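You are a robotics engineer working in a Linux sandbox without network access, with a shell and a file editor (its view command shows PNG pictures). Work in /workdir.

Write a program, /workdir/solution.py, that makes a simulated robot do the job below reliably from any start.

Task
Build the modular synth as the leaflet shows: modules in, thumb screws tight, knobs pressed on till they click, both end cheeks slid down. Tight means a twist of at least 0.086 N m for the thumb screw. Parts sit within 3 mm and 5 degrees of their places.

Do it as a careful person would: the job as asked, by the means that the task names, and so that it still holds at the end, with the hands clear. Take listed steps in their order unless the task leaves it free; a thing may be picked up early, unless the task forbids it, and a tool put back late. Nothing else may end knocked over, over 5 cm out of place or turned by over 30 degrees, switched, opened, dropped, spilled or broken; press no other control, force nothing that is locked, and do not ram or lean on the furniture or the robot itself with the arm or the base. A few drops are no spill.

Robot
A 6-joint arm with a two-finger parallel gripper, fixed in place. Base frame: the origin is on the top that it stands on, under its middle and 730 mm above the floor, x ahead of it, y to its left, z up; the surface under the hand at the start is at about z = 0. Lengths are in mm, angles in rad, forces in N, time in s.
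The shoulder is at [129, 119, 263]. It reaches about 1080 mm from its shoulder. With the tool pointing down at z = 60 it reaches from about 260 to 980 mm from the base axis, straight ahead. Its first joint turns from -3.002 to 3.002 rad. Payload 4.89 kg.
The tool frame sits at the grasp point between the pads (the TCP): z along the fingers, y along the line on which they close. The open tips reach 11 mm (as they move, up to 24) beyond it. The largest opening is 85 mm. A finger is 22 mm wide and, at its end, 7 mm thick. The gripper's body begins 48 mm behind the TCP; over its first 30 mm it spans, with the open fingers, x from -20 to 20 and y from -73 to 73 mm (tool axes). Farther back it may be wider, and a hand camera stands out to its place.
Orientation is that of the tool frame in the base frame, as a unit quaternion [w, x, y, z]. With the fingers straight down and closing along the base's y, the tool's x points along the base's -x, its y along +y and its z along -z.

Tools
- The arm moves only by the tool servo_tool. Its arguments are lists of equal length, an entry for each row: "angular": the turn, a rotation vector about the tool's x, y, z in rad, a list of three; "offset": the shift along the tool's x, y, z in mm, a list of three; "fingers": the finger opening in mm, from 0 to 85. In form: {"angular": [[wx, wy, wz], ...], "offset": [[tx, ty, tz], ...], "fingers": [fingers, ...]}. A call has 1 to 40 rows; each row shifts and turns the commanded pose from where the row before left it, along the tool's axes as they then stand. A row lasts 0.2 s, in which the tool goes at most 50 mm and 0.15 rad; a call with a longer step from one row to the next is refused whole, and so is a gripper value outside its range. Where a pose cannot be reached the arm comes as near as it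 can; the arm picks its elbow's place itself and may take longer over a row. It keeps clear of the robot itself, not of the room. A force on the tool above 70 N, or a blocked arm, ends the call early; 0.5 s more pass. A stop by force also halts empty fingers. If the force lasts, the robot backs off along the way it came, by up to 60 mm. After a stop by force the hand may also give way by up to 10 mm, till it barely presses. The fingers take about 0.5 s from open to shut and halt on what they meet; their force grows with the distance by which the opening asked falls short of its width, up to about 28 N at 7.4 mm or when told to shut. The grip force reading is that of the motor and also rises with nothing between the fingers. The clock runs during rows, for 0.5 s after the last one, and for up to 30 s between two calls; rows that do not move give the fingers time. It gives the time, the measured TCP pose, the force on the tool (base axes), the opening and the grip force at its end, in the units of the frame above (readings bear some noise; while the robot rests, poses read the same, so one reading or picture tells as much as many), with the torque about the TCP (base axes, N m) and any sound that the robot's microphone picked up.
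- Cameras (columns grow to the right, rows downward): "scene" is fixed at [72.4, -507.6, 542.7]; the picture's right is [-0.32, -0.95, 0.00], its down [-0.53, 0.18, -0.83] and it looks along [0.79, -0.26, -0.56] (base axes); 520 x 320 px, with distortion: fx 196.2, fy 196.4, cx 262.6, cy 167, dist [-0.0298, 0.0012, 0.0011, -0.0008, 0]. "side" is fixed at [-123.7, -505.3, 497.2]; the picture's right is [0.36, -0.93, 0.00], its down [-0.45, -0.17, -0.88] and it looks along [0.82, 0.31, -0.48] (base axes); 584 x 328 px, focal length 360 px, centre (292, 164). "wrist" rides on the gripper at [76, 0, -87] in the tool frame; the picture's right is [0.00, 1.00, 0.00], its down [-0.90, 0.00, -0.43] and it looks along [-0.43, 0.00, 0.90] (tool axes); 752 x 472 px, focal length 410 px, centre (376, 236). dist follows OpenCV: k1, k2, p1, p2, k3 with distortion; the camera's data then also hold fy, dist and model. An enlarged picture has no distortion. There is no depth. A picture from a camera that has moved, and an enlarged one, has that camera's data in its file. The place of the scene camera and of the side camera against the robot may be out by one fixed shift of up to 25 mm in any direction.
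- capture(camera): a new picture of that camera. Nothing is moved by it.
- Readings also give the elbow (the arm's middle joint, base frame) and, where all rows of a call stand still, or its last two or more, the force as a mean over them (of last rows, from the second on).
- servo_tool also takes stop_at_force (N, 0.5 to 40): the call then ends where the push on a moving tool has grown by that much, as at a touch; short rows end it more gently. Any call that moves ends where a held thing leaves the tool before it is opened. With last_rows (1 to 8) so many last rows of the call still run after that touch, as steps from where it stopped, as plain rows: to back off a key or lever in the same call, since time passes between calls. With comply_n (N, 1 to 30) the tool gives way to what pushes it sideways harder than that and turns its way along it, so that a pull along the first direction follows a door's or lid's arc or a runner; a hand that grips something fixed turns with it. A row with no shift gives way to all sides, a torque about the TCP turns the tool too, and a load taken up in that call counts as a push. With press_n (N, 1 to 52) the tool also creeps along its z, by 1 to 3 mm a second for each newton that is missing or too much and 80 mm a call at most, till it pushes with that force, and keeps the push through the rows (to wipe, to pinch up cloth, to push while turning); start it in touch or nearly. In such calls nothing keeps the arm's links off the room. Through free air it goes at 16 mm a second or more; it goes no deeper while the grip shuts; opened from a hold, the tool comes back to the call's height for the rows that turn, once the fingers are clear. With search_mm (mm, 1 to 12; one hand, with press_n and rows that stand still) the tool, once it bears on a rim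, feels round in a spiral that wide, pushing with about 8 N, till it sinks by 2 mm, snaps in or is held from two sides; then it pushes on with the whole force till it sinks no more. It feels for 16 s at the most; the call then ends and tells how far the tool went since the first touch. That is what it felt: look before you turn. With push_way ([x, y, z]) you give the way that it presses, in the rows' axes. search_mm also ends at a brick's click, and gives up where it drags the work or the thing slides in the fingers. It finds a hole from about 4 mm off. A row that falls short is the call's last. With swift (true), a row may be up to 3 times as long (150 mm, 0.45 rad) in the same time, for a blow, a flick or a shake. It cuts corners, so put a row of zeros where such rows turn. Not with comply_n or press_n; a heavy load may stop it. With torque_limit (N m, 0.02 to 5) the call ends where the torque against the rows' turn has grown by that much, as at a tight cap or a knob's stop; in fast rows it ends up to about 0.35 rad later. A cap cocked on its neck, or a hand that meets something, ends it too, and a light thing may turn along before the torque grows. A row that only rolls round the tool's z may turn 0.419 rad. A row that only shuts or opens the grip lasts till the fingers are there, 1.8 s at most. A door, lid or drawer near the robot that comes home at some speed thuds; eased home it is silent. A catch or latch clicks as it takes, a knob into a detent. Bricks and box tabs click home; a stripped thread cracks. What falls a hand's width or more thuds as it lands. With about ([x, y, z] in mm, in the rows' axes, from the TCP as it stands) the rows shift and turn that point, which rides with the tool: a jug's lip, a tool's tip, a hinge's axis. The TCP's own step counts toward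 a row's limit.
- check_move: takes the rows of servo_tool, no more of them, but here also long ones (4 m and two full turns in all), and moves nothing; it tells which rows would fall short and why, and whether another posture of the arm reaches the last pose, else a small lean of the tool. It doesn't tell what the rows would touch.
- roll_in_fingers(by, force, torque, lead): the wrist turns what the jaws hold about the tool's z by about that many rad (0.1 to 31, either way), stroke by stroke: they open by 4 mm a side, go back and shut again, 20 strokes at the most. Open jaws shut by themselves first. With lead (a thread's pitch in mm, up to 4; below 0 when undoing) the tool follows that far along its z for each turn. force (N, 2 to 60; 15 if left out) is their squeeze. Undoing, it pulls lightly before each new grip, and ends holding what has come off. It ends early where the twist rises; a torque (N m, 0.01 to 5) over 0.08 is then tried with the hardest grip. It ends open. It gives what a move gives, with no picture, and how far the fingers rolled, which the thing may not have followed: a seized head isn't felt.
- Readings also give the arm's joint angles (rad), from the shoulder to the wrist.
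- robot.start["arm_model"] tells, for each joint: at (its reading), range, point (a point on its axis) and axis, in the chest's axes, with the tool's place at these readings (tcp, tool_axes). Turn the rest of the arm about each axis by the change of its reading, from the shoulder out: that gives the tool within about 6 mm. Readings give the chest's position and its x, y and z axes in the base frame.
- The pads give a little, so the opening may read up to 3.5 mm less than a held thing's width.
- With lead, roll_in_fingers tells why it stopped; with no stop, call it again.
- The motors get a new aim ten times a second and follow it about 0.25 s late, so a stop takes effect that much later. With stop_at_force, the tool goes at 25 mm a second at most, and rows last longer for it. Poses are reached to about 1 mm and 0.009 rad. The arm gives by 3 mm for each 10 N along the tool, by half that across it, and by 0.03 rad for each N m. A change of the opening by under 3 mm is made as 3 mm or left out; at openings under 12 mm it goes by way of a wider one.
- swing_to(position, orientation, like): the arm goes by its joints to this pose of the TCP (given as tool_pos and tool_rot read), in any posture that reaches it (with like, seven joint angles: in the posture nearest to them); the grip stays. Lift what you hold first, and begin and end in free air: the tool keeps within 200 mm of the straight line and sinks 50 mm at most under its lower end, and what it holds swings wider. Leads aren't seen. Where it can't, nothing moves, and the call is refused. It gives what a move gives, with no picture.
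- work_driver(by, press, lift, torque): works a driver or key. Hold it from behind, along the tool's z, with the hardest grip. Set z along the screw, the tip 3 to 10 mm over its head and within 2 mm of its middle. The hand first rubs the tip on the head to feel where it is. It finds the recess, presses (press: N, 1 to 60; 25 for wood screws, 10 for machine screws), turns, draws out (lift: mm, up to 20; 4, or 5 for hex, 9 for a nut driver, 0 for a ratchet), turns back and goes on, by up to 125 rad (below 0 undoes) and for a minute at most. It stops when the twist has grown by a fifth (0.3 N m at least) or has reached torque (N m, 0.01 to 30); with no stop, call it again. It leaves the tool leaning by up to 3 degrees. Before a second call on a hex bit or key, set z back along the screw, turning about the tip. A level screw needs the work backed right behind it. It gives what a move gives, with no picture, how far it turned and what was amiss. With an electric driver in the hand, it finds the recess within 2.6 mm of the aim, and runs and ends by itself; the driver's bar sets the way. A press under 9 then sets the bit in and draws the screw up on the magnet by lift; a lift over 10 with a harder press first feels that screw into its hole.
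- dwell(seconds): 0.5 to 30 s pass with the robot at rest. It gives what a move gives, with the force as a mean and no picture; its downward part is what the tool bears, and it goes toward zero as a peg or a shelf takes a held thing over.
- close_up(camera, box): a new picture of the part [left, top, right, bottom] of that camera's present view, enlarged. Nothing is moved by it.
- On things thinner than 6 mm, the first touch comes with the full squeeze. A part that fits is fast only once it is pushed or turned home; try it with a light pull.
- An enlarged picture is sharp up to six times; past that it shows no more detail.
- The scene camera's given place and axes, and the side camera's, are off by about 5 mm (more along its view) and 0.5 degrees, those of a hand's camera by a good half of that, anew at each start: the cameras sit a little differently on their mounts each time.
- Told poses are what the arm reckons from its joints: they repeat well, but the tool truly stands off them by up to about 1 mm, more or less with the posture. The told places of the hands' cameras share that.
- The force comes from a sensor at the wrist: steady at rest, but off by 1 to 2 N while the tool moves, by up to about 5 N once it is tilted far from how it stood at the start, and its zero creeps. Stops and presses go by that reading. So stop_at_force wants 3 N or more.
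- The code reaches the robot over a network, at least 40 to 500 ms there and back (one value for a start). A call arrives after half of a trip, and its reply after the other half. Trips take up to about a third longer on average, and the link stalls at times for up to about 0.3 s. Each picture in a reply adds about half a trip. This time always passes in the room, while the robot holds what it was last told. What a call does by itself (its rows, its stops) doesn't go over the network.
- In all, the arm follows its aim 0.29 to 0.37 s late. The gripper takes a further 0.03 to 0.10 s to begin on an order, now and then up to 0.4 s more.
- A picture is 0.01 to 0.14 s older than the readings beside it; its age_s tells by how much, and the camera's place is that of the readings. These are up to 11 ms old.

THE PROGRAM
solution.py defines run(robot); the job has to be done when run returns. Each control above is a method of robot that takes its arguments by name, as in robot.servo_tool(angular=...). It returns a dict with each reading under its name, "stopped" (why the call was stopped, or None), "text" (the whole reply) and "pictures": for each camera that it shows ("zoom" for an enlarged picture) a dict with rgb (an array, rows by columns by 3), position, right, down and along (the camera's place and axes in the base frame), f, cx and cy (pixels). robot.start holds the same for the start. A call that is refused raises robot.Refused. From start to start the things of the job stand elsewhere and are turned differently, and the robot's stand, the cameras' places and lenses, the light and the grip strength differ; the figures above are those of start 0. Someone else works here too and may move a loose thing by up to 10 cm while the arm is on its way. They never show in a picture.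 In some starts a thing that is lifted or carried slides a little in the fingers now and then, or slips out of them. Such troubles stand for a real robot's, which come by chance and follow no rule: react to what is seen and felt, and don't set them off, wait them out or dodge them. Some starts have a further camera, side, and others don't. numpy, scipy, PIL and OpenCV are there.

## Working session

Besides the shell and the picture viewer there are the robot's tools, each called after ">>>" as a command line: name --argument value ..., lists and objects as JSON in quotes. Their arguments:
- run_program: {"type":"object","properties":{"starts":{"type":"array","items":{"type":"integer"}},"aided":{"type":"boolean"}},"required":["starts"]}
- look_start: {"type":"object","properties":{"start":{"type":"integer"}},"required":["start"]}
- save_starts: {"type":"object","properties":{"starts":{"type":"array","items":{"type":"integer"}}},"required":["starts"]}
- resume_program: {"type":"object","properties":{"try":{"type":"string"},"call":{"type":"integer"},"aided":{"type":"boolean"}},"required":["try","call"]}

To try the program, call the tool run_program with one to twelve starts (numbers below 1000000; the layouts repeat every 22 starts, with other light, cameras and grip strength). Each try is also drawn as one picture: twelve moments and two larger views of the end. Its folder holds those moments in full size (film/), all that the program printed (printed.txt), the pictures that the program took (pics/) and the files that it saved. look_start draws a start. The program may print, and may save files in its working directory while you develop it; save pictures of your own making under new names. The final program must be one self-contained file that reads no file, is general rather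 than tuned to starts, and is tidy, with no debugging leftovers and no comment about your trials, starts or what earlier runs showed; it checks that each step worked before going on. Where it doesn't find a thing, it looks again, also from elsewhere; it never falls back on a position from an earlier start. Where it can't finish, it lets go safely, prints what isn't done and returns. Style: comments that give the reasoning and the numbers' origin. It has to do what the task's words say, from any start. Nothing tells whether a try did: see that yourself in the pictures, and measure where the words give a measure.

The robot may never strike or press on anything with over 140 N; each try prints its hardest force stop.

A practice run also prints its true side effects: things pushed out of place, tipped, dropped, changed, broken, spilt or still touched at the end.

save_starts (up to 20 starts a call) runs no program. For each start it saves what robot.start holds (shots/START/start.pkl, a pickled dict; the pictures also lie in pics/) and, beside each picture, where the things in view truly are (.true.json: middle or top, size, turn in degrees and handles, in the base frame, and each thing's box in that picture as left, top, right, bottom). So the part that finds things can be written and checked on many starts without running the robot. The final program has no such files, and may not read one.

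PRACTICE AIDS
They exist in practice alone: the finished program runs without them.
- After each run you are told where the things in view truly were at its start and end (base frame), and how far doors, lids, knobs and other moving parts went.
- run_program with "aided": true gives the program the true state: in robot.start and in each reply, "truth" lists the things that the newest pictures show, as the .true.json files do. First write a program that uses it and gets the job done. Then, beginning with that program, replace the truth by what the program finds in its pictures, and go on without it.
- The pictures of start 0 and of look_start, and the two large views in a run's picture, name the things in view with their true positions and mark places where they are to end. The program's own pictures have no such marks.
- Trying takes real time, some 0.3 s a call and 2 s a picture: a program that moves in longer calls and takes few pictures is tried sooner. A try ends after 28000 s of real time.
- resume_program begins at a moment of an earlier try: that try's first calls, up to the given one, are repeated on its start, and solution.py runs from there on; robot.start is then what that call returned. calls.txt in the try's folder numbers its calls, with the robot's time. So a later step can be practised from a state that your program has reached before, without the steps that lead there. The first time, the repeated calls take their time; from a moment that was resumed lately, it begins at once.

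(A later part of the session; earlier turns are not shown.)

```bash
cd /workdir && sed -n 260,520p src/70_job.py; cat dev_tail.py; cat ed.py
```

```text
    def put_down(self, places):
        """Set what is held on the table, in the first of the places that the hand can get to."""
        arm, world = self.arm, self.world
        for place in places:
            for tool in world.ways_to(place, arm.held, arm.held_width, world.things())[:1]:
                self.travel(shift(30 * Z) @ tool)
                arm.along(shift(-4 * Z) @ tool, step=2, touch=TOUCH)
                world.loose.insert(0, self.let_go().at(place.frame))
                return
        raise Trouble(f"there is no place to put the {arm.held.name} down")

    # ---- building ----

    def refit(self, seat, picture):
        """Refit the skiff, and the module that a seat belongs to."""
        world = self.world
        others = world.around_assembly()
        seen = fit(world.assembly, [picture], others, [[4, 0, 0, 0, 0, 0], [0, 4, 0, 0, 0, 0], [0, 0, 0, 0, 0, 0.02]],
                   world.seated(seat).middle, reach=4)
        if support(seen, [picture], others) < SURE:
            raise Lost("the skiff is no longer where it was")
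        world.skiff = world.skiff.at(seen.frame)
        if seat.host:
            module = fit_resting(world.seated(seat.host), [picture], world.things(but=seat.host), reach=1.5)
            world.offsets[seat.host] = inverse(world.skiff.frame) @ module.frame @ inverse(seat.host.frame)

    def measure_skiff(self, seat):
        """Measure a seat and what the hand holds in one picture, so that they share its errors."""
        arm = self.arm
        picture = arm.picture(self.world.seated(seat.host or seat), *[arm.carried] if arm.held else [], margin=15)
        if arm.held:
            self.measure_held(picture)
        self.refit(seat, picture)

    def measure_hole(self, seat):
        """Where a screw's hole shows, from where it was thought to be, while the tip rests beside it.

        The camera sees a held screw at a flat slant, at which height and distance cannot be told apart.
        With the tip and the hole in one plane, a picture gives the step between them all the same.
        """
        arm, world = self.arm, self.world
        picture = arm.picture(arm.carried, margin=12)
        self.measure_held(picture)
        module, tip = world.seated(seat.host), arm.carried.frame[:3, 3]
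        sight, above = tip - picture.eye, apply(inverse(module.frame), tip)[2] - PANEL_TOP
        if abs(above) > 2.5:
            raise Trouble(f"the screw's tip met something {above:.0f} mm above the panel")
        guess = module.at(shift(above * sight / sight[2]) @ module.frame)
        seen = fit(guess, [picture], world.things(but=seat.host), [[2, 0, 0, 0, 0, 0], [0, 2, 0, 0, 0, 0]], reach=2)
        return seen.middle - module.middle

    def aim(self, seat, offset, near=None):
        """The tool pose, turned like the present one, that has the held part at an offset from its seat."""
        arm, frame = self.arm, self.world.seated(seat).frame @ shift(offset)
        if seat.shape.flanks:
            frame = frame @ turn(yaw_of(inverse(frame) @ (arm.aimed if near is None else near) @ arm.held.frame) * Z)
        return frame @ inverse(arm.held.frame)

    def lower(self, seat, miss):
        """Try to lower the held part into its seat. If it lands on something else, lift it off again."""
        arm, ((outward, meets), *_, (_, last)) = self.arm, seat.way
        arm.along(self.aim(seat, (outward, 0, meets + 5)), step=10, touch=2 * TOUCH)
        self.measure_skiff(seat)
        # A part that ends on something is sent 2 mm farther, so that the touch tells when it is there.
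        stops = [self.aim(seat, (x + miss[0], miss[1], z)) for x, z in [(outward, meets + 3), *seat.way[:-1], (0, last or -2)]]
        arm.along(stops[0], step=4)
        arm.along(*stops[1:], step=1.5, touch=2.5 * TOUCH)
        self.measure_held(arm.picture(arm.carried))
        height = (inverse(self.world.seated(seat).frame) @ arm.carried.frame)[2, 3]
        if height > last + 2.5:
            arm.rise(meets + 5 - height, 4)
        return height <= last + 2.5

    def thread(self, seat, miss):
        """Try to stand the held screw in its hole. If it lands on the rim, lift it off again."""
        arm, ((_, meets), (_, last)) = self.arm, seat.way
        arm.along(self.aim(seat, (BESIDE, 0, meets + 5)), step=10, touch=2 * TOUCH)
        if not arm.along(self.aim(seat, (BESIDE, 0, meets - 4)), step=1.5, touch=TOUCH):
            raise Trouble("the screw's tip does not find the panel")
        error, panel = shift(self.measure_hole(seat)), arm.carried.frame[2, 3]
        arm.along(shift(3 * Z) @ arm.aimed, error @ self.aim(seat, (*miss, meets + 3)), step=4)
        arm.along(error @ self.aim(seat, (*miss, last - 1)), step=1.5, touch=1.5 * TOUCH)
        # On the rim of the rail's hole, the tip gets up to 3.2 mm under the panel's top.
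        depth = panel - arm.carried.frame[2, 3]
        if depth < 3.9:
            arm.rise(depth + 5, 4)
        return depth >= 3.9

    def insert(self, seat):
        """Bring the held part into its seat and let go."""
        arm, world = self.arm, self.world
        ways = world.ways_to(world.place_of(seat), arm.held, arm.held_width, world.things())
        if not ways:
            raise Trouble(f"the {seat.name} cannot be put in as it is held")
        outward, meets = seat.way[0]
        self.travel(self.aim(seat, (outward, 0, meets + 40), ways[0]))
        self.measure_skiff(seat)
        attempt = self.thread if seat.shape is SCREW else self.lower
        if not any(attempt(seat, miss) for miss in PROBES):
            raise Trouble(f"the {seat.label} does not go in")
        self.let_go()
        world.filled.append(seat)

    def measure_seated(self, seat):
        """How far above its seat a part is. Raises Lost if it is not there."""
        world = self.world
        self.find_view(world.seated(seat), lambda sight: min(np.hypot(*sight[:2]), 0.7))
        pictures = [self.arm.picture(world.seated(seat.host or seat), margin=25)]
        if seat.host:
            self.refit(seat, pictures[0])
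        part, others, rise = world.seated(seat), world.things(but=seat), seat.way[-1][1] / 2
        seen = fit(part.at(shift(rise * Z) @ part.frame), pictures, others,
                   [[0, 0, rise + 3, 0, 0, 0], [0.5, 0, 0, 0, 0, 0], [0, 0.5, 0, 0, 0, 0]], reach=rise + 3)
        if merit(seen, pictures, others) < FAINT:
            world.filled.remove(seat)
            raise Lost(f"the {seat.label} is not in its place")
        return seen.frame[2, 3] - part.frame[2, 3]

    def hand_over(self, point, opening, rise, yaws):
        """Bring the fingertips, pointing down, to rise mm above a point. Returns their pose at the point."""
        world = self.world
        poses = [shift(point) @ downward(yaw, pitch) @ shift(-tip_depth(opening) * Z) for pitch in (0, -0.15, -0.3) for yaw in yaws]
        things = world.things()
        free = [tool for tool in poses if world.spare_along([shift(up * Z) @ tool for up in (3, 15, rise)], opening, things) >= 0]
        if not free:
            raise Trouble("the hand cannot get at the skiff from above")
        tool = min(free, key=lambda tool: abs(world.kinematics.solve(tool)[5]) + 100 * (1 + tool[2, 2]))
        self.travel(shift(rise * Z) @ tool, opening)
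        return tool

    def tighten(self, seat, height):
        """Turn a screw by its head until the twist has risen to TIGHT."""
        arm, world = self.arm, self.world
        # The tips stay 4 mm above the panel when the screw is down.
        grip = apply(world.seated(seat).frame, (0, 0, 14.5 + height))
        tool = self.hand_over(grip, 28.0, 45, yaw_of(world.skiff.frame) + np.arange(8) * np.pi / 4)
        before = world.seated(seat).frame
        self.measure_skiff(seat)
        tool = shift(world.seated(seat).frame[:3, 3] - before[:3, 3]) @ tool
        if arm.along(shift(20 * Z) @ tool, tool, step=4, touch=TOUCH):
            raise Trouble(f"the hand met something on its way to the {seat.label}")
        stopped = None
        for _ in range(6):
            stopped = stopped or arm.call("roll_in_fingers", by=25, force=15, torque=TIGHT, lead=PITCH)
        arm.opening = arm.width
        arm.rise(60, 15)
        if "torque asked" not in (stopped or ""):
            raise Trouble(f"the {seat.label} did not come tight: {stopped}")

    def press(self, seat, height, force):
        """Push a part down with the closed fingertips."""
        arm, world = self.arm, self.world
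        top = apply(world.seated(seat).frame, (0, 0, seat.shape.high[2]))
        tool = self.hand_over(top + max(height, 0) * Z, 0.0, 30, yaw_of(world.skiff.frame) + np.arange(4) * np.pi / 2)
        arm.along(shift(4 * Z) @ tool, step=8, touch=TOUCH)
        # The arm gives by 0.3 mm for each newton.
        arm.along(shift(-(max(height, 0) + 0.3 * force + 4) * Z) @ tool, step=1.5, touch=force)
        arm.along(shift(40 * Z) @ tool, step=15)

    def finish(self, seat, sounds):
        """Do what a part needs after it is let go, and check that it is home."""
        arm = self.arm
        height = self.measure_seated(seat)
        for force in (22, 28, 34):
            if seat.shape is SCREW:
                self.tighten(seat, height)
            elif seat.shape is KNOB or height > 1.5:
                self.press(seat, height, force)
            else:
                return
            height = self.measure_seated(seat)
            if height < 1.5 and (seat.shape is not KNOB or any("snap" in sound for sound in arm.heard[sounds:])):
                return
        raise Trouble(f"the {seat.label} is not home: it stands {height:.1f} mm high")

    def withdraw(self):
        """Back off upward from wherever a step broke off. No plan is needed for the way just come."""
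        arm = self.arm
        with contextlib.suppress(Trouble):
            arm.along(shift(np.clip(200 - arm.tool[2, 3], 0, 70) * Z) @ arm.aimed, step=5, touch=3 * TOUCH)

    def unburden(self, seat):
        """Set down what is held, if possible so that it can be taken straight to its seat again."""
        part, world = self.arm.carried, self.world
        stopovers = world.stopovers(part.shape, RESTS[part.shape][0][0], world.free_spots(None))
        good = (stopover for stopover in stopovers if world.leads_on(part, world.place_of(seat), stopover))
        self.put_down(itertools.chain(good, world.last_resorts(part)))

    def build(self, seat):
        """One step of the leaflet. After a mishap, everything is looked for anew."""
        arm, world, sounds, trouble = self.arm, self.world, len(self.arm.heard), None
        for _ in range(ATTEMPTS):
            try:
                if trouble or world.skiff is None:
                    self.survey()
                # A fresh grasp is the cure for a part that sits badly in the fingers.
                if arm.held and not isinstance(trouble, Lost):
                    self.unburden(seat)
                if seat not in world.filled:
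                    if arm.held is None:
                        self.fetch(seat)
                    sounds = len(arm.heard)
                    self.insert(seat)
                self.finish(seat, sounds)
                self.finished.append(seat)
                return
            except Trouble as latest:
                trouble = latest
                print(f"{seat.label}: {trouble}")
                self.withdraw()
        raise Trouble(f"giving up on the {seat.label}")

    def review(self):
        """Look over the whole synth, and name each seat whose part does not show in it."""
        world = self.world
        across = world.skiff.frame[:3, 1]
        pictures = [self.look_at(world.assembly, lambda sight: min(side * sight @ across, 0.3), 330) for side in (-1, 1)]
        for seat in self.seats:
            part, others = world.seated(seat), world.things(but=seat)
            if max(support(fit_resting(part, [picture], others, 2), [picture], others) for picture in pictures) < SURE:
                yield seat

    def work(self):
        for seat in self.seats:
            self.build(seat)
        for seat in self.review():
            self.finished.remove(seat)
            self.build(seat)

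    def leave(self):
        """End with empty hands, clear of the work."""
        if self.arm.held:
            self.put_down(self.world.last_resorts(self.arm.carried))
        self.travel(HUB, 85.0)


def run(robot):
    builder = Builder(robot)
    for stage in (builder.work, builder.leave):
        try:
            stage()
        except Trouble as trouble:
            print(trouble)
    left = [seat.label for seat in builder.seats if seat not in builder.finished]
    print("Not done: " + ", ".join(left) if left else "The synth is built.")


# ======================= DEV HARNESS (not in the final program) =======================
import pickle, io, base64, time, traceback, zlib
np.set_printoptions(precision=1, suppress=True, linewidth=200)
_SH = dict(SKIFF=SKIFF, MODULE=MODULE, CHEEK=CHEEK, SCREW=SCREW, KNOB=KNOB, STRIP=STRIP, LEAFLET=LEAFLET, **{f'sk{i}': skiff_with(i) for i in range(5)})
_D = dict(calls=0, pics=0, depth=0, t=0., events=[], truth=None, b=None)
_F = open('log.txt', 'w')
def _log(*a): print(f"{_D['calls']:4d} p{_D['pics']:<3d} {_D['t']:6.0f} " + ' ' * _D['depth'], *a, file=_F, flush=True)
def _enc(o):
    b = _D['b']
    if isinstance(o, Thing): return ('T', o.name, next((k for k, v in _SH.items() if v is o.shape), None), o.frame)
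    if isinstance(o, Seat): return ('S', b.seats.index(o))
    if isinstance(o, Picture): return ('P', o.index, o.tool, o.opening_, [_enc(t) for t in o.blinds[1:]])
    if isinstance(o, (list, tuple)): return [_enc(x) for x in o]
    return o
def _dec(o, b):
    if isinstance(o, tuple) and o[0] == 'T': return Thing(o[1], _SH.get(o[2], SKIFF), o[3])
    if isinstance(o, tuple) and o[0] == 'S': return b.seats[o[1]]
    if isinstance(o, list): return [_dec(x, b) for x in o]
    return o
def _snap(b):
    w = b.world
    return dict(lens=dict(b.arm.lens.__dict__), held=_enc(b.arm.held), held_width=b.arm.held_width, opening=b.arm.opening, surveys=b.surveys, finished=_enc(b.finished), cam=b.arm.camera_in_tool, focal=b.arm.optics,
                room=w.room and {k: _enc(v) for k, v in w.room.__dict__.items()}, offsets=[(_enc(k), v) for k, v in w.offsets.items()], kin=dict(w.kinematics.__dict__),
                world={k: _enc(getattr(w, k)) for k in ('skiff', 'strip', 'loose', 'filled')})
def _restore(b, s):
    w = b.world; b.arm.lens.__dict__.update(s['lens']); b.arm.held = _dec(s['held'], b); b.arm.held_width = s['held_width']; b.arm.opening = s['opening']; b.surveys = s['surveys']; b.finished = _dec(s['finished'], b)
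    b.arm.camera_in_tool = s['cam']; b.arm.optics = s['focal']; w.kinematics.__dict__.update(s['kin'])
    if s['room']: w.room = Room.__new__(Room); w.room.__dict__.update({k: _dec(v, b) for k, v in s['room'].items()})
    for k, v in s['offsets']: w.offsets[_dec(k, b)] = v
    for k, v in s['world'].items(): setattr(w, k, _dec(v, b))
def _say(o):
    if isinstance(o, Thing):
        f = o.frame; return f"<{o.name} {o.middle} yaw {yaw_of(f) / DEG:.1f} z{np.round(f[:3, 2], 2).tolist()}>" if abs(f[2, 2]) < .9999 else f"<{o.name} {o.middle} yaw {yaw_of(f) / DEG:.1f}>"
    if isinstance(o, Seat): return o.label
    if isinstance(o, tuple) and len(o) == 2: return str(o)
    if isinstance(o, Grasp): return f"grasp(tilt {np.arccos(min(1, -o.tool[2, 2])) / DEG:.0f} w{o.width} o{o.opening} askew {o.askew})"
    if isinstance(o, (float, np.floating)): return f"{o:.2f}"
    if isinstance(o, (bool, int, str)) or o is None: return str(o)
    return '.'
_TR = {}; _REAL = collections.Counter()
def _odd(T):
    for t in T or []:
        k = (t['name'], tuple(np.round(np.array(t['centre']) / 6)))
        tl = t.get('tilt') or 0
        if k not in _TR and (8 < tl if 'screw' not in t['name'] else 8 < tl < 80 or tl > 100): _log('ODD', t['name'], t['centre'], t['yaw'], tl)
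        _TR[k] = 1
class _Proxy:
    def __init__(s, r): s._r = r; s.start = r.start; s.Refused = r.Refused
    def __getattr__(s, n):
        def f(**k):
            w0 = time.time(); r = getattr(s._r, n)(**k); _REAL[n] += time.time() - w0; _D['calls'] += 1; _D['t'] = r.get('t', _D['t'])
            if r.get('pictures'): _D['pics'] += 1; _D['truth'] = r.get('truth'); _odd(r.get('truth'))
            else:
                extra = [l for l in r['text'].splitlines() if l.startswith(('heard', 'fingers rolled', 'out of reach'))]
                _log(f"~{n[:5]} n{len(k.get('fingers', []))} f{k.get('stop_at_force', '')} -> {r['tool_pos']} w{r['gripper_width']} F{r['force']}", (r['stopped'] or '')[:70], *extra)
            return r
        return f
_pinit = Picture.__init__
def _pi(s, data, lens, tool, opening, *a): _pinit(s, data, lens, tool, opening, *a); s.index = _D['pics']; s.opening_ = opening
Picture.__init__ = _pi
def _wrap(cls, name):
    f = getattr(cls, name)
    def g(s, *a, **k):
        if name in ('build', 'insert', 'finish', 'take') and _D['b']:
            open(f"state_{_D['calls']:04d}_{name}.pkl", 'wb').write(zlib.compress(pickle.dumps(_snap(_D['b'])))) if name == 'build' else None
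        _log(name, *map(_say, a)); _D['depth'] += 1; t0 = time.process_time()
        try:
            r = f(s, *a, **k)
            if name == 'survey':
                _log('lens', s.arm.lens.error[:3, 3], 'skiff', _say(s.world.skiff), 'far', s.world.room.far, 'leaflet', s.world.room.leaflet.frame[:2, 3]); _log('loose', ' '.join(f"{p.name}{np.round(p.middle[:2]).astype(int).tolist()}{'s%d' % p.stage if p.stage else ''}" for p in s.world.loose))
            if name == 'measure_held': _log('held', s.arm.held.frame[:3, 3], np.round(s.arm.held.frame[:3, 2], 3).tolist(), _say(s.arm.carried), _true(s.arm.carried))
            if name == 'refit': _log('skiff', _say(s.world.skiff), 'seat', _say(s.world.seated(a[0])))
            if name == 'measure_hole': _log('hole', r)
            if name in ('thread', 'lower'): _log('->', r, 'height', f"{(inverse(s.world.seated(a[0]).frame) @ s.arm.carried.frame)[2, 3]:.1f}")
            if name == 'inspect': _log('->', r, _say(a[0]), _true(a[0]))
            if name == 'measure_seated': _log('->', _say(r), _true(s.world.seated(a[0])))
            return r
        except Trouble as e:
            if not hasattr(e, 'seen'): e.seen = 1; _log('!!!', type(e).__name__, e)
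            raise
        finally: _D['depth'] -= 1
    setattr(cls, name, g)
def _true(th):
    T = [t for t in _D['truth'] or [] if th.name in t['name']]
    if not T: return ''
    t = min(T, key=lambda t: np.linalg.norm(np.array(t['centre']) - th.middle)); return f"TRUE {t['centre']} yaw {t['yaw']} tilt {t.get('tilt')}"
for _n in _WRAP:
    if hasattr(Builder, _n): _wrap(Builder, _n)
def _spy(name):
    f = globals()[name]
    def g(thing, pictures, others):
        r = f(thing, pictures, others); who = traceback.extract_stack(limit=2)[0].name
        if hasattr(Builder, who) and 1:
            _log(f"{name} {r:.2f} in {who}"); _D['events'].append((who, name, r, _enc(thing), _enc(pictures), _enc(others), dict(pictures[0].lens.__dict__)))
        return r
    globals()[name] = g
_spy('support'); _spy('merit')
_bo = best_of
def best_of(guesses, pictures, others, *a, **k):
    r = _bo(guesses, pictures, others, *a, **k)
    if len(pictures) < 4: _log(f"best_of {r[0]:.2f} {r[1].name}"); _D['events'].append(('inspect', 'merit', r[0], _enc(r[1]), _enc(pictures), _enc(others), dict(pictures[0].lens.__dict__)))
    return r
_fh = fit_held
def fit_held(thing, picture, pads):
    r = _fh(thing, picture, pads); _log(f"fit_held {r[0]:.2f} moved {distance(r[1].frame, thing.frame):.1f} {np.linalg.norm(turn_between(r[1].frame, thing.frame)) / DEG:.1f}deg"); _D['events'].append(('held', 'support', r[0], _enc(r[1]), _enc([picture]), [], dict(picture.lens.__dict__))); return r
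_ee = either_end
def either_end(part, pictures, others):
    r = _ee(part, pictures, others); _log(f"either_end {r[0]:.2f} {_say(r[1])} stage {r[1].stage}"); _D['events'].append(('either', 'merit', r[0], _enc(r[1]), _enc(pictures), _enc(others), dict(pictures[0].lens.__dict__))); return r
_binit = Builder.__init__
def _bi(s, robot):
    if _STATE:
        st = pickle.loads(zlib.decompress(base64.b64decode(_STATE))); robot.start = dict(robot.start, **pickle.loads(base64.b64decode(_START)))
    _binit(s, robot); _D['b'] = s
    if _STATE: _restore(s, st)
    if _ONLY: s.seats[:] = s.seats[:_ONLY]
Builder.__init__ = _bi
_build = Builder.build
def _b2(s, seat, *a):
    if _STATE and seat in s.finished and not _D.get('begun'): return
    _D['begun'] = 1
    return _build(s, seat, *a)
Builder.build = _b2
_run = run
def run(robot):
    t0 = time.time()
    try: _run(_Proxy(robot))
    except Exception: _log(traceback.format_exc()); print(traceback.format_exc()[-900:])
    finally:
        pickle.dump(_D['events'], open('events.pkl', 'wb')); print(f"calls {_D['calls']} pics {_D['pics']} t {_D['t']:.0f} real {time.time() - t0:.0f} cpu {time.process_time():.0f} from {time.strftime('%H:%M', time.gmtime(t0))}"); _log({k: round(v) for k, v in _REAL.items()})
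def sub(f,a,b,n=1):
    f='/workdir/src/'+f; s=open(f).read(); assert a in s,(f,a); open(f,'w').write(s.replace(a,b,n))
def cut(f,a,b,new):
    f='/workdir/src/'+f; s=open(f).read(); i=s.index(a); j=s.index(b,i) if b else len(s); open(f,'w').write(s[:i]+new+s[j:])
G,SH,FI,SU,PL,AR,JO='10_geometry.py','20_shapes.py','30_fit.py','40_survey.py','50_plan.py','60_arm.py','70_job.py'
```

```bash
cd /workdir && cat dv.py rs.py t16.py t7.py t13.py st1.py; ls runs | tail -30; cat lg.sh
```

```text
import glob,pickle,time,sys
exec(''.join(open(f).read() for f in sorted(glob.glob('/workdir/src/*.py'))))
np.set_printoptions(precision=2,suppress=True,linewidth=200)
def load(s):
    m,tr,log=pickle.load(open(f'/workdir/data/log{s}.pkl','rb')); mount=Lens(); seen=[]
    for l in log:
        if l['name'][0]!='g':
            l['P']=Picture(l['pic'],mount,l['tool'],l['w']); l['P'].rgb=l['pic']['rgb']
    for l in log[:8]:
        for t in l['truth']:
            if true_thing(t) and not any(t['name']==o['name'] and t['centre']==o['centre'] for o in seen): seen.append(t)
    return mount,log,seen
def true_thing(t):
    n=t['name']; x,y,z=t['centre']; yaw=t['yaw']*DEG
    if 'skiff' in n: return Thing('skiff',SKIFF,flat(x,y,yaw))
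    if 'module' in n: return Thing(n.split()[0],MODULE,flat(x,y,yaw,26. if z>45 else 0))
    if 'cheek' in n: return Thing('cheek',CHEEK,flat(x,y,yaw))
    if 'knob' in n: return Thing(n,KNOB,flat(x,y,0,0 if z<12 else z-8.5))
    if 'screw' in n: return Thing('screw',SCREW,flat(x,y,0,z-12) if z>12 else flat(x,y,yaw,8)@turn(np.pi/2*Y)@shift(-12*Z))
def overlay(P,things,others=(),k=2,crop=True):
    im=cv2.resize(P.rgb[...,::-1].copy(),None,fx=k,fy=k,interpolation=cv2.INTER_CUBIC); allp=[]
    for th in things:
        tr=Trace(th,P,others,1.)
        if not len(tr.points): continue
        pl,w=tr.nearest(np.zeros(len(tr.points)),2*tr.noise)
        for p,ww in zip(P.project(tr.points)-.5,w):
            q=(p+.5)*k-.5; allp.append(q); cv2.circle(im,(int(q[0]*16),int(q[1]*16)),20,(0,255,0) if ww>.4 else (255,0,255),-1,cv2.LINE_AA,4)
    if crop and allp:
        a=np.maximum(np.min(allp,0)-25,0).astype(int); b=(np.max(allp,0)+25).astype(int); im=im[a[1]:b[1],a[0]:b[0]]
    return im
def sheet(ims,n,w,h,out='/workdir/v/a.png'):
    M=np.zeros((h*((len(ims)+n-1)//n),w*n,3),np.uint8)
    for i,im in enumerate(ims):
        s=min(w/im.shape[1],h/im.shape[0]); im=cv2.resize(im,(max(1,int(im.shape[1]*s)),max(1,int(im.shape[0]*s))),interpolation=cv2.INTER_AREA)
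        M[i//n*h:i//n*h+im.shape[0],i%n*w:i%n*w+im.shape[1]]=im
    cv2.imwrite(out,M)
def err(m): return np.r_[m.error[:3,3],Rotation.from_matrix(m.error[:3,:3]).as_rotvec()/DEG]
import json,os
SHP=dict(SKIFF=SKIFF, MODULE=MODULE, CHEEK=CHEEK, SCREW=SCREW, KNOB=KNOB, STRIP=STRIP, LEAFLET=LEAFLET, **{f'sk{i}': skiff_with(i) for i in range(5)})
class Run:
    def __init__(s,d):
        s.d=d if '/' in d else 'runs/'+d; s.files=[f for f in sorted(glob.glob(s.d+'/pics/*.png'),key=lambda f:int(os.path.basename(f).split('_')[0])) if not os.path.basename(f).startswith('000_')]
        s.ev=pickle.load(open(s.d+'/events.pkl','rb')); s.lens=Lens()
        import re; n=int(re.findall(r'^ *\d+ p(\d+)',open(s.d+'/log.txt').read(),re.M)[-1]); s.files=s.files[max(len(s.files)-n,0):]
    def dec(s,o):
        if isinstance(o,tuple) and o[0]=='T': return Thing(o[1],SHP.get(o[2]),o[3])
        if isinstance(o,tuple) and o[0]=='P':
            f=s.files[o[1]-1]; j=json.load(open(f[:-3]+'json')); j['rgb']=cv2.imread(f)[...,::-1].copy()
            P=Picture(j,s.lens,o[2],o[3],*s.dec(o[4])); P.rgb=j['rgb']; P.index=o[1]; return P
        if isinstance(o,list): return [s.dec(x) for x in o]
        return o
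    def events(s,who=None,name=None,pics=None):
        for w,kind,r,th,P,O,lens in s.ev:
            if (who and w not in who) or (name and not any(n in th[1] for n in name.split(','))) or (pics and P[-1][1] not in pics): continue
            s.lens.__dict__.update(lens); yield w,r,s.dec(th),s.dec(P),s.dec(O)
def label(im,t,h=300):
    im=cv2.resize(im,None,fx=h/im.shape[0],fy=h/im.shape[0],interpolation=cv2.INTER_AREA) if im.shape[0]>h else im.copy()
    cv2.putText(im,t,(3,16),0,.5,(0,0,0),3); cv2.putText(im,t,(3,16),0,.5,(255,255,255),1); return im
"""restore a Builder offline from a state file"""
from dv import *
import zlib,types
def dec(o,b):
    if isinstance(o,tuple) and o[0]=='T': return Thing(o[1],SHP.get(o[2],SKIFF),o[3])
    if isinstance(o,tuple) and o[0]=='S': return b.seats[o[1]]
    if isinstance(o,list): return [dec(x,b) for x in o]
    return o
def restore(path):
    s=pickle.loads(zlib.decompress(open(path,'rb').read())); b=Builder.__new__(Builder); b.seats=list_seats()
    k=Kinematics.__new__(Kinematics); k.__dict__.update(s['kin']); w=b.world=World(k)
    w.room=Room.__new__(Room); w.room.__dict__.update({k:dec(v,b) for k,v in s['room'].items()})
    for k,v in s['offsets']: w.offsets[dec(k,b)]=v
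    for k,v in s['world'].items(): setattr(w,k,dec(v,b))
    b.lens=Lens(); b.lens.__dict__.update(s['lens']); return b
# leaflet fits in stored surveys
from dv import *
import zlib
def surveys(run):
    R=Run(run); st=pickle.loads(zlib.decompress(open(sorted(glob.glob(R.d+'/state_*'))[1],'rb').read())); R.lens.__dict__.update(st['lens']); P=[]
    for f in R.files[:10]:
        if 'zoom' in f: break
        j=json.load(open(f[:-3]+'json')); j['rgb']=cv2.imread(f)[...,::-1].copy(); p=Picture(j,R.lens,np.eye(4),85); p=Picture(j,R.lens,p.told@inverse(st['cam']),85); p.rgb=j['rgb']; P.append(p)
    yield R,P
    for w,r,th,P,O in R.events(who=['survey']):
        yield R,P
def alt(survey,room):
    pics=[]
    for p,w in zip(survey.pictures,survey.wood):
        q=copy.copy(p); q.shades=cv2.GaussianBlur(np.dstack([w]*3)*0.3,(0,0),.7); pics.append(q)
    out=[]
    for dx in (-30,0,30):
        g=room.leaflet.at(shift((dx,-8,0))@room.leaflet.frame); f=fit(g,pics,[],[[40,0,0,0,0,0],[0,20,0,0,0,0]],reach=30); out.append((support(f,pics,[]),f))
    return max(out,key=lambda p:p[0])
if __name__=='__main__':
  for run in sys.argv[1:]:
    o=[]
    for R,P in itertools.islice(surveys(run),4):
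        S=Survey(P); room=Room(S); s,f=alt(S,room); o.append(f"{room.side:.0f} {room.leaflet.frame[:2,3].round()}->{f.frame[:2,3].round()} {s:.2f}")
    print(run,' | '.join(o),flush=True)
# planner test on stored worlds
from dv import *
SH=lambda n: MODULE if n in MODULES else CHEEK if n=='cheek' else SCREW if n=='screw' else KNOB
def world_of(s):
    d=pickle.load(open(f'data/world{s}.pkl','rb')); st=pickle.load(open(f'shots/{s}/start.pkl','rb'))
    W=World(Kinematics(st)); R=Room.__new__(Room); R.far,R.side,R.bare,R.heights=d['far'],d['side'],d['bare'],d['heights']; R.leaflet=Thing('leaflet',LEAFLET,d['leaflet'])
    R.heights=cv2.resize(R.heights,level(0,2).shape[1::-1],interpolation=cv2.INTER_NEAREST); R.heights[143:]=0; R.heights[98:,12:]=np.minimum(R.heights[98:,12:],42)
    W.room=R; W.skiff=Thing('skiff',SKIFF,d['skiff']); W.strip=Thing('strip',STRIP,d['strip']); W.loose=[Thing(n,SH(n),f) for n,f in d['parts']]
    R.bare=R.bare.copy()
    for t in W.loose+[W.skiff,W.strip]:
        m=~R.bare&(np.linalg.norm(level(0)[...,:2]-t.middle[:2],axis=2)<t.shape.radius+20); R.bare[m]=t.gap(level(t.middle[2])[m])<15
    return W
if __name__=='__main__':
  for s in map(int,sys.argv[1:]):
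    W=world_of(s); out=[]; T0=time.time(); seats=list_seats(); home=shift((550,-180,330))@downward(0)
    def desc(g):
        t=f'{np.degrees(np.arccos(min(1,-g.tool[2,2]))):.0f}'+'a'*g.askew+'e'*(g.width==24)
        try: W.route(home,W.kinematics.solve(home),g.hover,g.opening,None); W.route(g.lifted,W.kinematics.solve(g.lifted),home,g.width,g.held)
        except Trouble as e: t+='NOROUTE'
        return t
    def nearer(p):
        st=next(x for x in seats if x.name==p.name and x not in W.filled); plan=W.relay(p,W.place_of(st))
        if plan:
            W.loose.remove(p); t=desc(plan[0]); W.loose.insert(0,p); p.frame=plan[1].frame; return t+'>'
    for seat in seats:
        t0=time.time(); part=next((p for p in W.loose if p.name==seat.name),None)
        if part is None: out.append(seat.name[:3]+':none'); W.filled.append(seat); continue
        place=W.place_of(seat); tag=''
        if not any(list(W.views(part,a)) for a in (250,330,420)): tag+='NOVIEW'
        for k in range(4):
            g=W.direct_grasp(part,place)
            if g: W.loose.remove(part); tag+=desc(g); break
            t=nearer(part)
            if not t:
                for o in W.blockers(part,place):
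                    t=nearer(o)
                    if t: t=f'[{o.name} {t}]'; break
            if not t: tag+=f'FAIL{np.round(part.middle[:2])}'; W.loose.remove(part); break
            tag+=t
        W.filled.append(seat); out.append(f'{seat.name[:3]}:{tag}'+(f'({time.time()-t0:.0f}s)' if time.time()-t0>4 else ''))
    print(s,' '.join(out),round(time.time()-T0),flush=True)
# odd rests: offline planner test
from t7 import *
rng=np.random.default_rng(int(sys.argv[1]))
for s in map(int,sys.argv[1:]):
    W=world_of(s); out=[]; seats=list_seats(); home=HUB
    for seat in seats:
        part=next((p for p in W.loose if p.name==seat.name),None)
        if part is None: W.filled.append(seat); continue
        if rng.random()<(.6 if seat.shape is not KNOB else .35):
            st=rng.integers(1,len(RESTS[part.shape])); rest=RESTS[part.shape][st][rng.integers(len(RESTS[part.shape][st]))]
            for k in range(30):
                cand=part.at(flat(*part.bulk[:2]+rng.normal(0,8+2*k,2),rng.uniform(0,6.3))@rest)
                if all(o.gap(cand.points).min()>1 for o in W.things(but=part)) and cand.points[:,0].max()<W.room.far and cand.points[:,1].min()>W.room.side: break
            part.frame=cand.frame; tag=f'{seat.name[:3]}{np.degrees(np.arccos(np.clip(part.frame[2,2],-1,1))):.0f}:'; t0=time.time(); place=W.place_of(seat)
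            for k in range(6):
                if W.direct_grasp(part,place): tag+='ok'; break
                p=part; plan=W.relay(p,place)
                if not plan:
                    for o in W.blockers(part,place):
                        plan=W.relay(o,W.place_of(next(x for x in seats if x.name==o.name and x not in W.filled)))
                        if plan: p=o; tag+='B'; break
                if not plan: tag+=f'FAIL{np.round(part.middle[:2])}'; break
                g=plan[0]; 
                try:
                    W.route(home,W.kinematics.solve(home),g.hover,g.opening,None)
                    with W.without(p):
                        t=W.ways_to(plan[1],g.held,g.width,W.things())[0]; W.route(g.lifted,W.kinematics.solve(g.lifted),shift(30*Z)@t,g.width,g.held)
                except Trouble: tag+='NOROUTE'
                drop=(t@g.held.frame)[2,3]-plan[1].frame[2,3]
                p.frame=plan[1].frame; tag+=f"{np.degrees(np.arccos(min(1,-g.tool[2,2]))):.0f}{'a'*g.askew}/{np.degrees(np.arccos(min(1,-t[2,2]))):.0f}d{drop:.0f}>s{p.stage} "
            print(s,tag+f'({time.time()-t0:.0f}s)',flush=True)
        W.loose.remove(part); W.filled.append(seat)
import re,sys,numpy as np
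rows=[]
for run in sys.argv[1:]:
    cur=None
    for l in open(f'runs/{run}/log.txt'):
        if re.search(r' insert thumb',l): cur=dict(run=run,call=l.split()[0],holes=[],res=[],tilt=None,dz=[]); rows.append(cur)
        elif re.search(r' (finish|withdraw)',l): cur=None
        elif cur:
            m=re.search(r'held \[.*?\] \[(.*?)\] <screw \[(.*?)\].*TRUE \[(.*?)\]',l)
            if m:
                z=eval(m[1]); cur['tilt']=np.degrees(np.arctan2(-z[0],-z[2])); cur['dz'].append(np.round(np.array(m[2].split(),float)-np.array(eval(m[3])),1))
            m=re.search(r' hole \[(.*?)\]',l)
            if m: cur['holes'].append(np.array(m[1].split(),float))
            m=re.search(r'-> (True|False) height (\S+)',l)
            if m: cur['res'].append(m[1][0]+m[2])
for r in sorted(rows,key=lambda r:r['tilt'] or 0): print(r['run'][4:],r['call'],f"{r['tilt'] or 0:.0f}",len(r['res']),' '.join(r['res'][-3:]),'hole',r['holes'][:2],'err',r['dz'][:2])
012_start0
013_start0
014_start0
015_start0
016_start0
017_start0
018_start0
019_start0
020_start0
021_start0
022_start13
022_start14
022_start15
022_start16
022_start17
022_start18
022_start19
022_start20
023_start1
023_start10
023_start11
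023_start12
023_start2
023_start3
023_start4
023_start5
023_start6
023_start7
023_start8
023_start9
#!/bin/bash
# lg.sh run from to  : compact log by call numbers
awk -v a=$2 -v b=$3 '$1>=a && $1<=b' /workdir/runs/$1/log.txt | grep -v -E 'measure_held \.|measure_skiff [a-z]|hand_over|let_go$|loose |yellow knob$' | sed -e 's/stopped in row \([0-9]*\): the force.*aske/TOUCH r\1/' -e 's/  */ /g' | cut -c1-${4:-170}
```

```bash
cd /workdir && OMP_NUM_THREADS=1 python st1.py $(cd runs; ls -d 023_*) | cut -c1-200; ./lg.sh 023_start3 0 400 | grep -B3 -A25 'p42 ' | head -70
```

```text
start5 211 -59 1 T3.6 hole [array([-0.6,  0. , -0.9])] err [array([-0.7, -0.4, -0.8]), array([-0.9,  0. , -1. ])]
start9 121 -2 0  hole [] err [array([ 1.5,  0.2, -2.3])]
start10 108 -1 1 T3.2 hole [array([ 0.3,  0.1, -0.9])] err [array([-0.2, -0.7, -1. ]), array([-0.4, -0.2, -0.6])]
start11 250 0 0  hole [] err []
start6 212 0 0  hole [] err []
start6 357 14 3 F13.5 F14.3 T3.2 hole [array([ 2.2,  0.7, -1.3]), array([-0.1, -1.1, -1. ])] err [array([ 1. ,  2.4, -1.3]), array([ 0.5,  1.1, -1.1])]
start1 242 35 1 T3.6 hole [array([ 0.2, -0.4, -0.5])] err [array([-0.2, -0.6, -1. ]), array([-0.2, -0.7, -1.1])]
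start4 110 35 2 F14.9 T3.7 hole [array([-0.2,  0. , -0.5]), array([-0.1,  0.4, -0.4])] err [array([-0.3, -1.3, -0.6]), array([-0.8, -0.4, -0.7])]
start11 211 36 1 T4.1 hole [array([-0.2, -0.9, -0.1])] err [array([-0.4,  0.5, -0.1]), array([0.3, 0.2, 0.2])]
start12 187 36 1 T3.9 hole [array([ 0.2,  0. , -0.3])] err [array([ 0.3,  0.7, -0.5]), array([ 0.8,  0.7, -0.6])]
start2 366 36 1 T3.9 hole [array([-0.3,  0.2, -0.7])] err [array([ 0.7,  0. , -0.2]), array([ 0.9,  0.2, -0.4])]
start1 161 36 1 T3.7 hole [array([-0.3, -0. , -0.6])] err [array([ 0.4, -0.8, -1. ]), array([ 0. , -0.7, -1. ])]
start12 159 36 1 T4.3 hole [array([-0.2,  0.3, -0. ])] err [array([ 0.5, -0.6,  0. ]), array([ 0.1,  0.9, -0.3])]
start8 270 36 1 T4.9 hole [array([-0. ,  0. , -0.1])] err [array([-0.9,  0.2, -0.8]), array([-0.9,  0.1, -0.4])]
start7 148 36 2 F14.5 T4.8 hole [array([ 0.2,  0.6, -0.3]), array([ 0.3,  0.6, -0.4])] err [array([-1. ,  0.1, -0.2]), array([-1. ,  1.3,  0.1])]
start3 224 36 1 T5.0 hole [array([ 0.8, -0.1, -0.2])] err [array([ 1.9, -0.5,  0. ]), array([ 1.9, -0.6, -0.2])]
start9 237 36 3 F12.1 F12.2 T5.1 hole [array([ 4.5, -2.2, -2.3]), array([ 3.9, -1.1, -2. ])] err [array([ 5.3, -1.6, -1.4]), array([ 5.9, -2. , -2. ])]
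start2 119 36 2 F13.8 T3.7 hole [array([ 0. ,  0.8, -0.5]), array([ 0. ,  0.7, -0.4])] err [array([-0.1,  0.1, -0.3]), array([ 0.8,  0.4, -0.1])]
start7 225 36 6 F14.1 F14.2 T3.3 hole [array([-0.5,  1.1, -0.8]), array([-0.2,  1.2, -0.7])] err [array([-0.4,  1. , -0.4]), array([-0.5,  2. , -0.3])]
start10 224 36 1 T4.1 hole [array([ 0.1,  0.5, -0.2])] err [array([-1.4,  0.1,  0.2]), array([-0.8,  0.3,  0.2])]
start6 330 36 1 T4.0 hole [array([-0.3, -0.2, -0.1])] err [array([0.7, 0.3, 0.1]), array([0.6, 1.5, 0.1])]
start7 120 37 1 T3.9 hole [array([-0.1,  0.2, -0.4])] err [array([-0.9,  0.9,  0.3]), array([-0.2,  0.7,  0. ])]
start9 348 37 1 T4.2 hole [array([ 0.5, -0.2, -0.1])] err [array([0.4, 0.8, 0.6]), array([-0.1,  1.2,  0.3])]
start3 262 37 1 T4.7 hole [array([ 0.4, -0.4, -0.1])] err [array([-0.3,  1. ,  0.5]), array([0.2, 0.2, 0. ])]
start4 250 37 1 T3.7 hole [array([-0.2,  0.4, -0.7])] err [array([-0.1,  0.7, -0.8]), array([-1.2,  0.6, -1. ])]
start5 276 37 1 T3.6 hole [array([-0.1,  0.4, -0.6])] err [array([ 0.4, -1.1, -0.7]), array([ 0.3, -0.6, -0.5])]
start4 211 37 1 T4.1 hole [array([-0.2,  0.3, -0.4])] err [array([-0.6, -0.4, -0.6]), array([-1. , -0.1, -0.6])]
start9 172 37 1 T5.3 hole [array([ 0.9, -0. , -0.6])] err [array([ 0.5,  0.1, -0.5]), array([ 1.2,  0.4, -0.3])]
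start10 185 37 1 T4.1 hole [array([ 0.3, -0.3, -0.1])] err [array([-1.3, -0.6,  0.6]), array([-0.4,  0.6,  0.3])]
start12 121 37 1 T3.9 hole [array([-0. ,  0.1, -0.2])] err [array([ 0.6,  0.4, -0.2]), array([ 0.7,  0.8, -0.5])]
start5 314 37 2 F14.2 T3.6 hole [array([-0. , -0. , -0.6]), array([-0.5, -0.1, -0.4])] err [array([-0.5, -0.6, -0.7]), array([-0.4, -0.3, -0.4])]
start11 110 37 1 T3.7 hole [array([-0. , -0.6, -0.2])] err [array([-0.1,  0.3,  0.2]), array([-0.1, -0.2,  0.1])]
start8 242 37 1 T4.3 hole [array([-0.3, -0.9,  0.1])] err [array([-0.9, -1. ,  0.4]), array([-1. , -0.8, -0.1])]
start6 173 37 1 T4.5 hole [array([-0.5, -0.9,  0.1])] err [array([1. , 0.1, 0.4]), array([0.4, 0. , 0.3])]
start10 146 38 1 T4.7 hole [array([-0.4, -1. ,  0.3])] err [array([-0.9, -0.6,  0.9]), array([-0.9, -1.4,  0.6])]
start8 308 38 1 T4.3 hole [array([-0.1, -1.1,  0.1])] err [array([0.2, 0.6, 0. ]), array([-1.5, -1.1, -0.1])]
start8 375 38 2 F15.9 T4.0 hole [array([-0.4, -0.9,  0.2]), array([-0., -1.,  0.])] err [array([-0.9,  0.2, -0.1]), array([-1.3, -0.7,  0. ])]
start11 301 38 1 T4.0 hole [array([-0.3, -0.6, -0.1])] err [array([0.1, 0.6, 0.2]), array([ 0.4, -0.4,  0.2])]
start6 280 39 1 T4.1 hole [array([-0.1,  0. , -0.3])] err [array([0.4, 0.7, 0.4]), array([ 0.4,  1. , -0.1])]
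start2 394 45 2 F14.9 T3.7 hole [array([ 0.1,  0.6, -0.5]), array([ 0.2,  0.5, -0.3])] err [array([ 0.3,  0.4, -0.4]), array([-0.2,  0.5, -0.2])]
start9 375 45 1 T4.7 hole [array([ 0.3, -0.2,  0.1])] err [array([0., 1., 0.]), array([-0.2,  0.7,  0.4])]
start1 215 45 1 T4.4 hole [array([-0.1,  1.5, -0.3])] err [array([ 0.2, -1.2, -1.2]), array([ 0.5, -0.7, -0.8])]
start7 181 45 2 F10.8 T3.8 hole [array([ 0. , -1.5, -0.5]), array([-0.1, -1.2, -0.4])] err [array([ 0.6, -0.4,  0.1]), array([-0.3, -0.3,  0. ])]
start5 238 46 1 T3.9 hole [array([-1. ,  0.8, -0.5])] err [array([ 0.6, -1.7, -0.2]), array([ 0. , -1. , -0.4])]
start2 153 46 1 T3.4 hole [array([ 0.8, -0.5, -0.3])] err [array([ 0.6, -0.7,  0.6]), array([ 0. , -1.6,  0. ])]
start12 214 55 1 T5.2 hole [array([-0.4, -0.2,  0.2])] err [array([ 0.9, -0.9, -0.4]), array([ 0.7, -1.1, -0.1])]
start1 188 56 1 T4.4 hole [array([ 1.4, -1. , -0.4])] err [array([ 0.3, -0.2, -1. ]), array([ 0.6, -0.6, -0.8])]
start11 137 56 7 F14.6 F15.5 T4.9 hole [array([ 1.8,  0.5, -0.1]), array([2.5, 0.4, 0.1])] err [array([2. , 0.2, 0. ]), array([0.7, 0.1, 0.2])]
start3 179 56 2 F15.3 T5.4 hole [array([-1.6,  0.2,  0.5]), array([ 0.8, -0.2,  0.2])] err [array([ 7.6, -1.9,  0.2]), array([ 7.5, -2.2,  0.5])]
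start8 150 56 10 F15.0 F14.6 F14.8 hole [array([ 0.1, -1.8,  0.1]), array([-0.1, -2.5, -0.3])] err [array([-0.3, -1.3, -0.6]), array([-0.4, -1.2, -0.2])]
start3 110 56 8 F15.1 F14.7 T5.6 hole [array([-2.2,  0.9,  0.7]), array([-2.1,  1.1,  0.7])] err [array([ 8.5, -1.9,  0.4]), array([ 9.1, -2. ,  0.8])]
start2 274 57 10 F14.3 F14.3 F14.4 hole [array([ 1.9, -0.4, -0.1]), array([ 2.2, -0.4, -0.2])] err [array([ 0.5, -0.2,  0.1]), array([ 0.3, -0.6,  0.2])]
start2 180 57 10 F14.3 F13.9 F14.6 hole [array([ 1.3, -0.5, -0.4]), array([ 2.3, -0.6, -0.2])] err [array([0.2, 0.1, 0.2]), array([ 0.6,  0.1, -0.1])]
start4 143 57 6 F14.6 F13.9 T4.3 hole [array([ 0. , -2.1, -0.5]), array([-0.3, -2.8, -0.6])] err [array([ 0.1, -1.5, -0.5]), array([-0.1, -1.1, -0.6])]
 110 p41 266 ~servo n9 f -> [790.4, -372.4, 109.5] w16.0 F[1.1, 0.6, -1.3] 
 110 p41 266 insert thumb screw of the oscillator
 111 p41 272 ~servo n23 f -> [670.3, -51.6, 122.6] w16.0 F[2.2, 0.3, -1.5] 
 112 p42 272 fit_held 0.80 moved 8.0 3.1deg
 112 p42 272 held [ 6.8 -0.5 37.5] [-0.787, -0.003, -0.617] <screw [695.5 -58.9 107.4] yaw -14.8 z[-0.05, 0.01, 1.0]> TRUE [687.0, -57.0, 107.0] yaw 168.0 tilt 2
 112 p42 272 refit thumb screw of the oscillator .
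 112 p42 272 support 0.62 in refit
 112 p42 272 skiff <skiff [ 614.7 -115.6 26.1] yaw -104.7> seat <screw [691.1 -56.1 56.1] yaw -104.8>
 112 p42 272 thread thumb screw of the oscillator (0, 0)
 113 p42 275 ~servo n5 f8.0 -> [664.8, -56.1, 88.1] w16.0 F[1.8, 0.9, -0.5] 
 114 p42 278 ~servo n7 f4.0 -> [664.7, -55.9, 82.8] w16.0 F[2.3, 0.8, 0.5] TOUCH r7
 114 p42 278 measure_hole thumb screw of the oscillator
 115 p43 278 fit_held 0.64 moved 1.0 0.6deg
 115 p43 278 held [ 6. -0.2 37.9] [-0.792, -0.008, -0.61] <screw [690.1 -63. 66.8] yaw -14.9> TRUE [681.0, -61.0, 66.0] yaw 168.0 tilt 4
 115 p43 278 hole [-2.2 0.9 0.7]
 116 p43 280 ~servo n4 f -> [663.1, -47.8, 85.0] w16.0 F[1.8, 0.3, -0.6] 
 117 p43 282 ~servo n7 f6.0 -> [663.2, -48.3, 82.5] w16.0 F[1.8, 0.4, 0.6] TOUCH r6
 118 p43 284 ~servo n3 f -> [663.2, -47.9, 87.5] w16.0 F[1.9, 0.9, -1.0] 
 118 p43 284 -> False height 15.6
 118 p43 284 thread thumb screw of the oscillator (0, 0)
 119 p43 285 ~servo n2 f8.0 -> [664.4, -55.6, 87.2] w16.0 F[2.0, 1.1, -0.8] 
 120 p43 287 ~servo n7 f4.0 -> [664.1, -55.5, 82.8] w16.0 F[2.1, 0.7, 0.3] TOUCH r6
 120 p43 287 measure_hole thumb screw of the oscillator
 121 p44 287 fit_held 0.65 moved 0.2 0.1deg
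 121 p44 287 held [ 6. -0.1 38. ] [-0.792, -0.009, -0.61] <screw [689.6 -62.5 66.7] yaw -14.8> TRUE [680.0, -60.0, 66.0] yaw 168.0 tilt 4
 121 p44 287 hole [-2.1 1.1 0.7]
 122 p44 290 ~servo n4 f -> [663.1, -48.3, 85.5] w16.0 F[2.0, 0.3, -0.9] 
 123 p44 292 ~servo n7 f6.0 -> [663.9, -47.4, 82.6] w16.0 F[2.4, 0.6, 0.5] TOUCH r6
 124 p44 293 ~servo n3 f -> [663.8, -47.7, 86.9] w16.0 F[2.0, 0.9, -0.7] 
 124 p44 293 -> False height 14.9
 124 p44 293 thread thumb screw of the oscillator (1, 0)
 125 p44 295 ~servo n2 f8.0 -> [663.7, -56.0, 86.8] w16.0 F[1.8, 1.1, -1.0] 
 126 p44 297 ~servo n7 f4.0 -> [663.6, -56.2, 82.6] w16.0 F[2.0, 0.9, -0.1] TOUCH r6
 126 p44 297 measure_hole thumb screw of the oscillator
 127 p45 297 fit_held 0.70 moved 0.7 0.4deg
 127 p45 297 held [ 6.6 -0.1 37.7] [-0.788, -0.007, -0.615] <screw [688.4 -63.1 66.2] yaw -14.9> TRUE [680.0, -61.0, 66.0] yaw 168.0 tilt 4
 127 p45 297 hole [0.5 0. 0.2]
```

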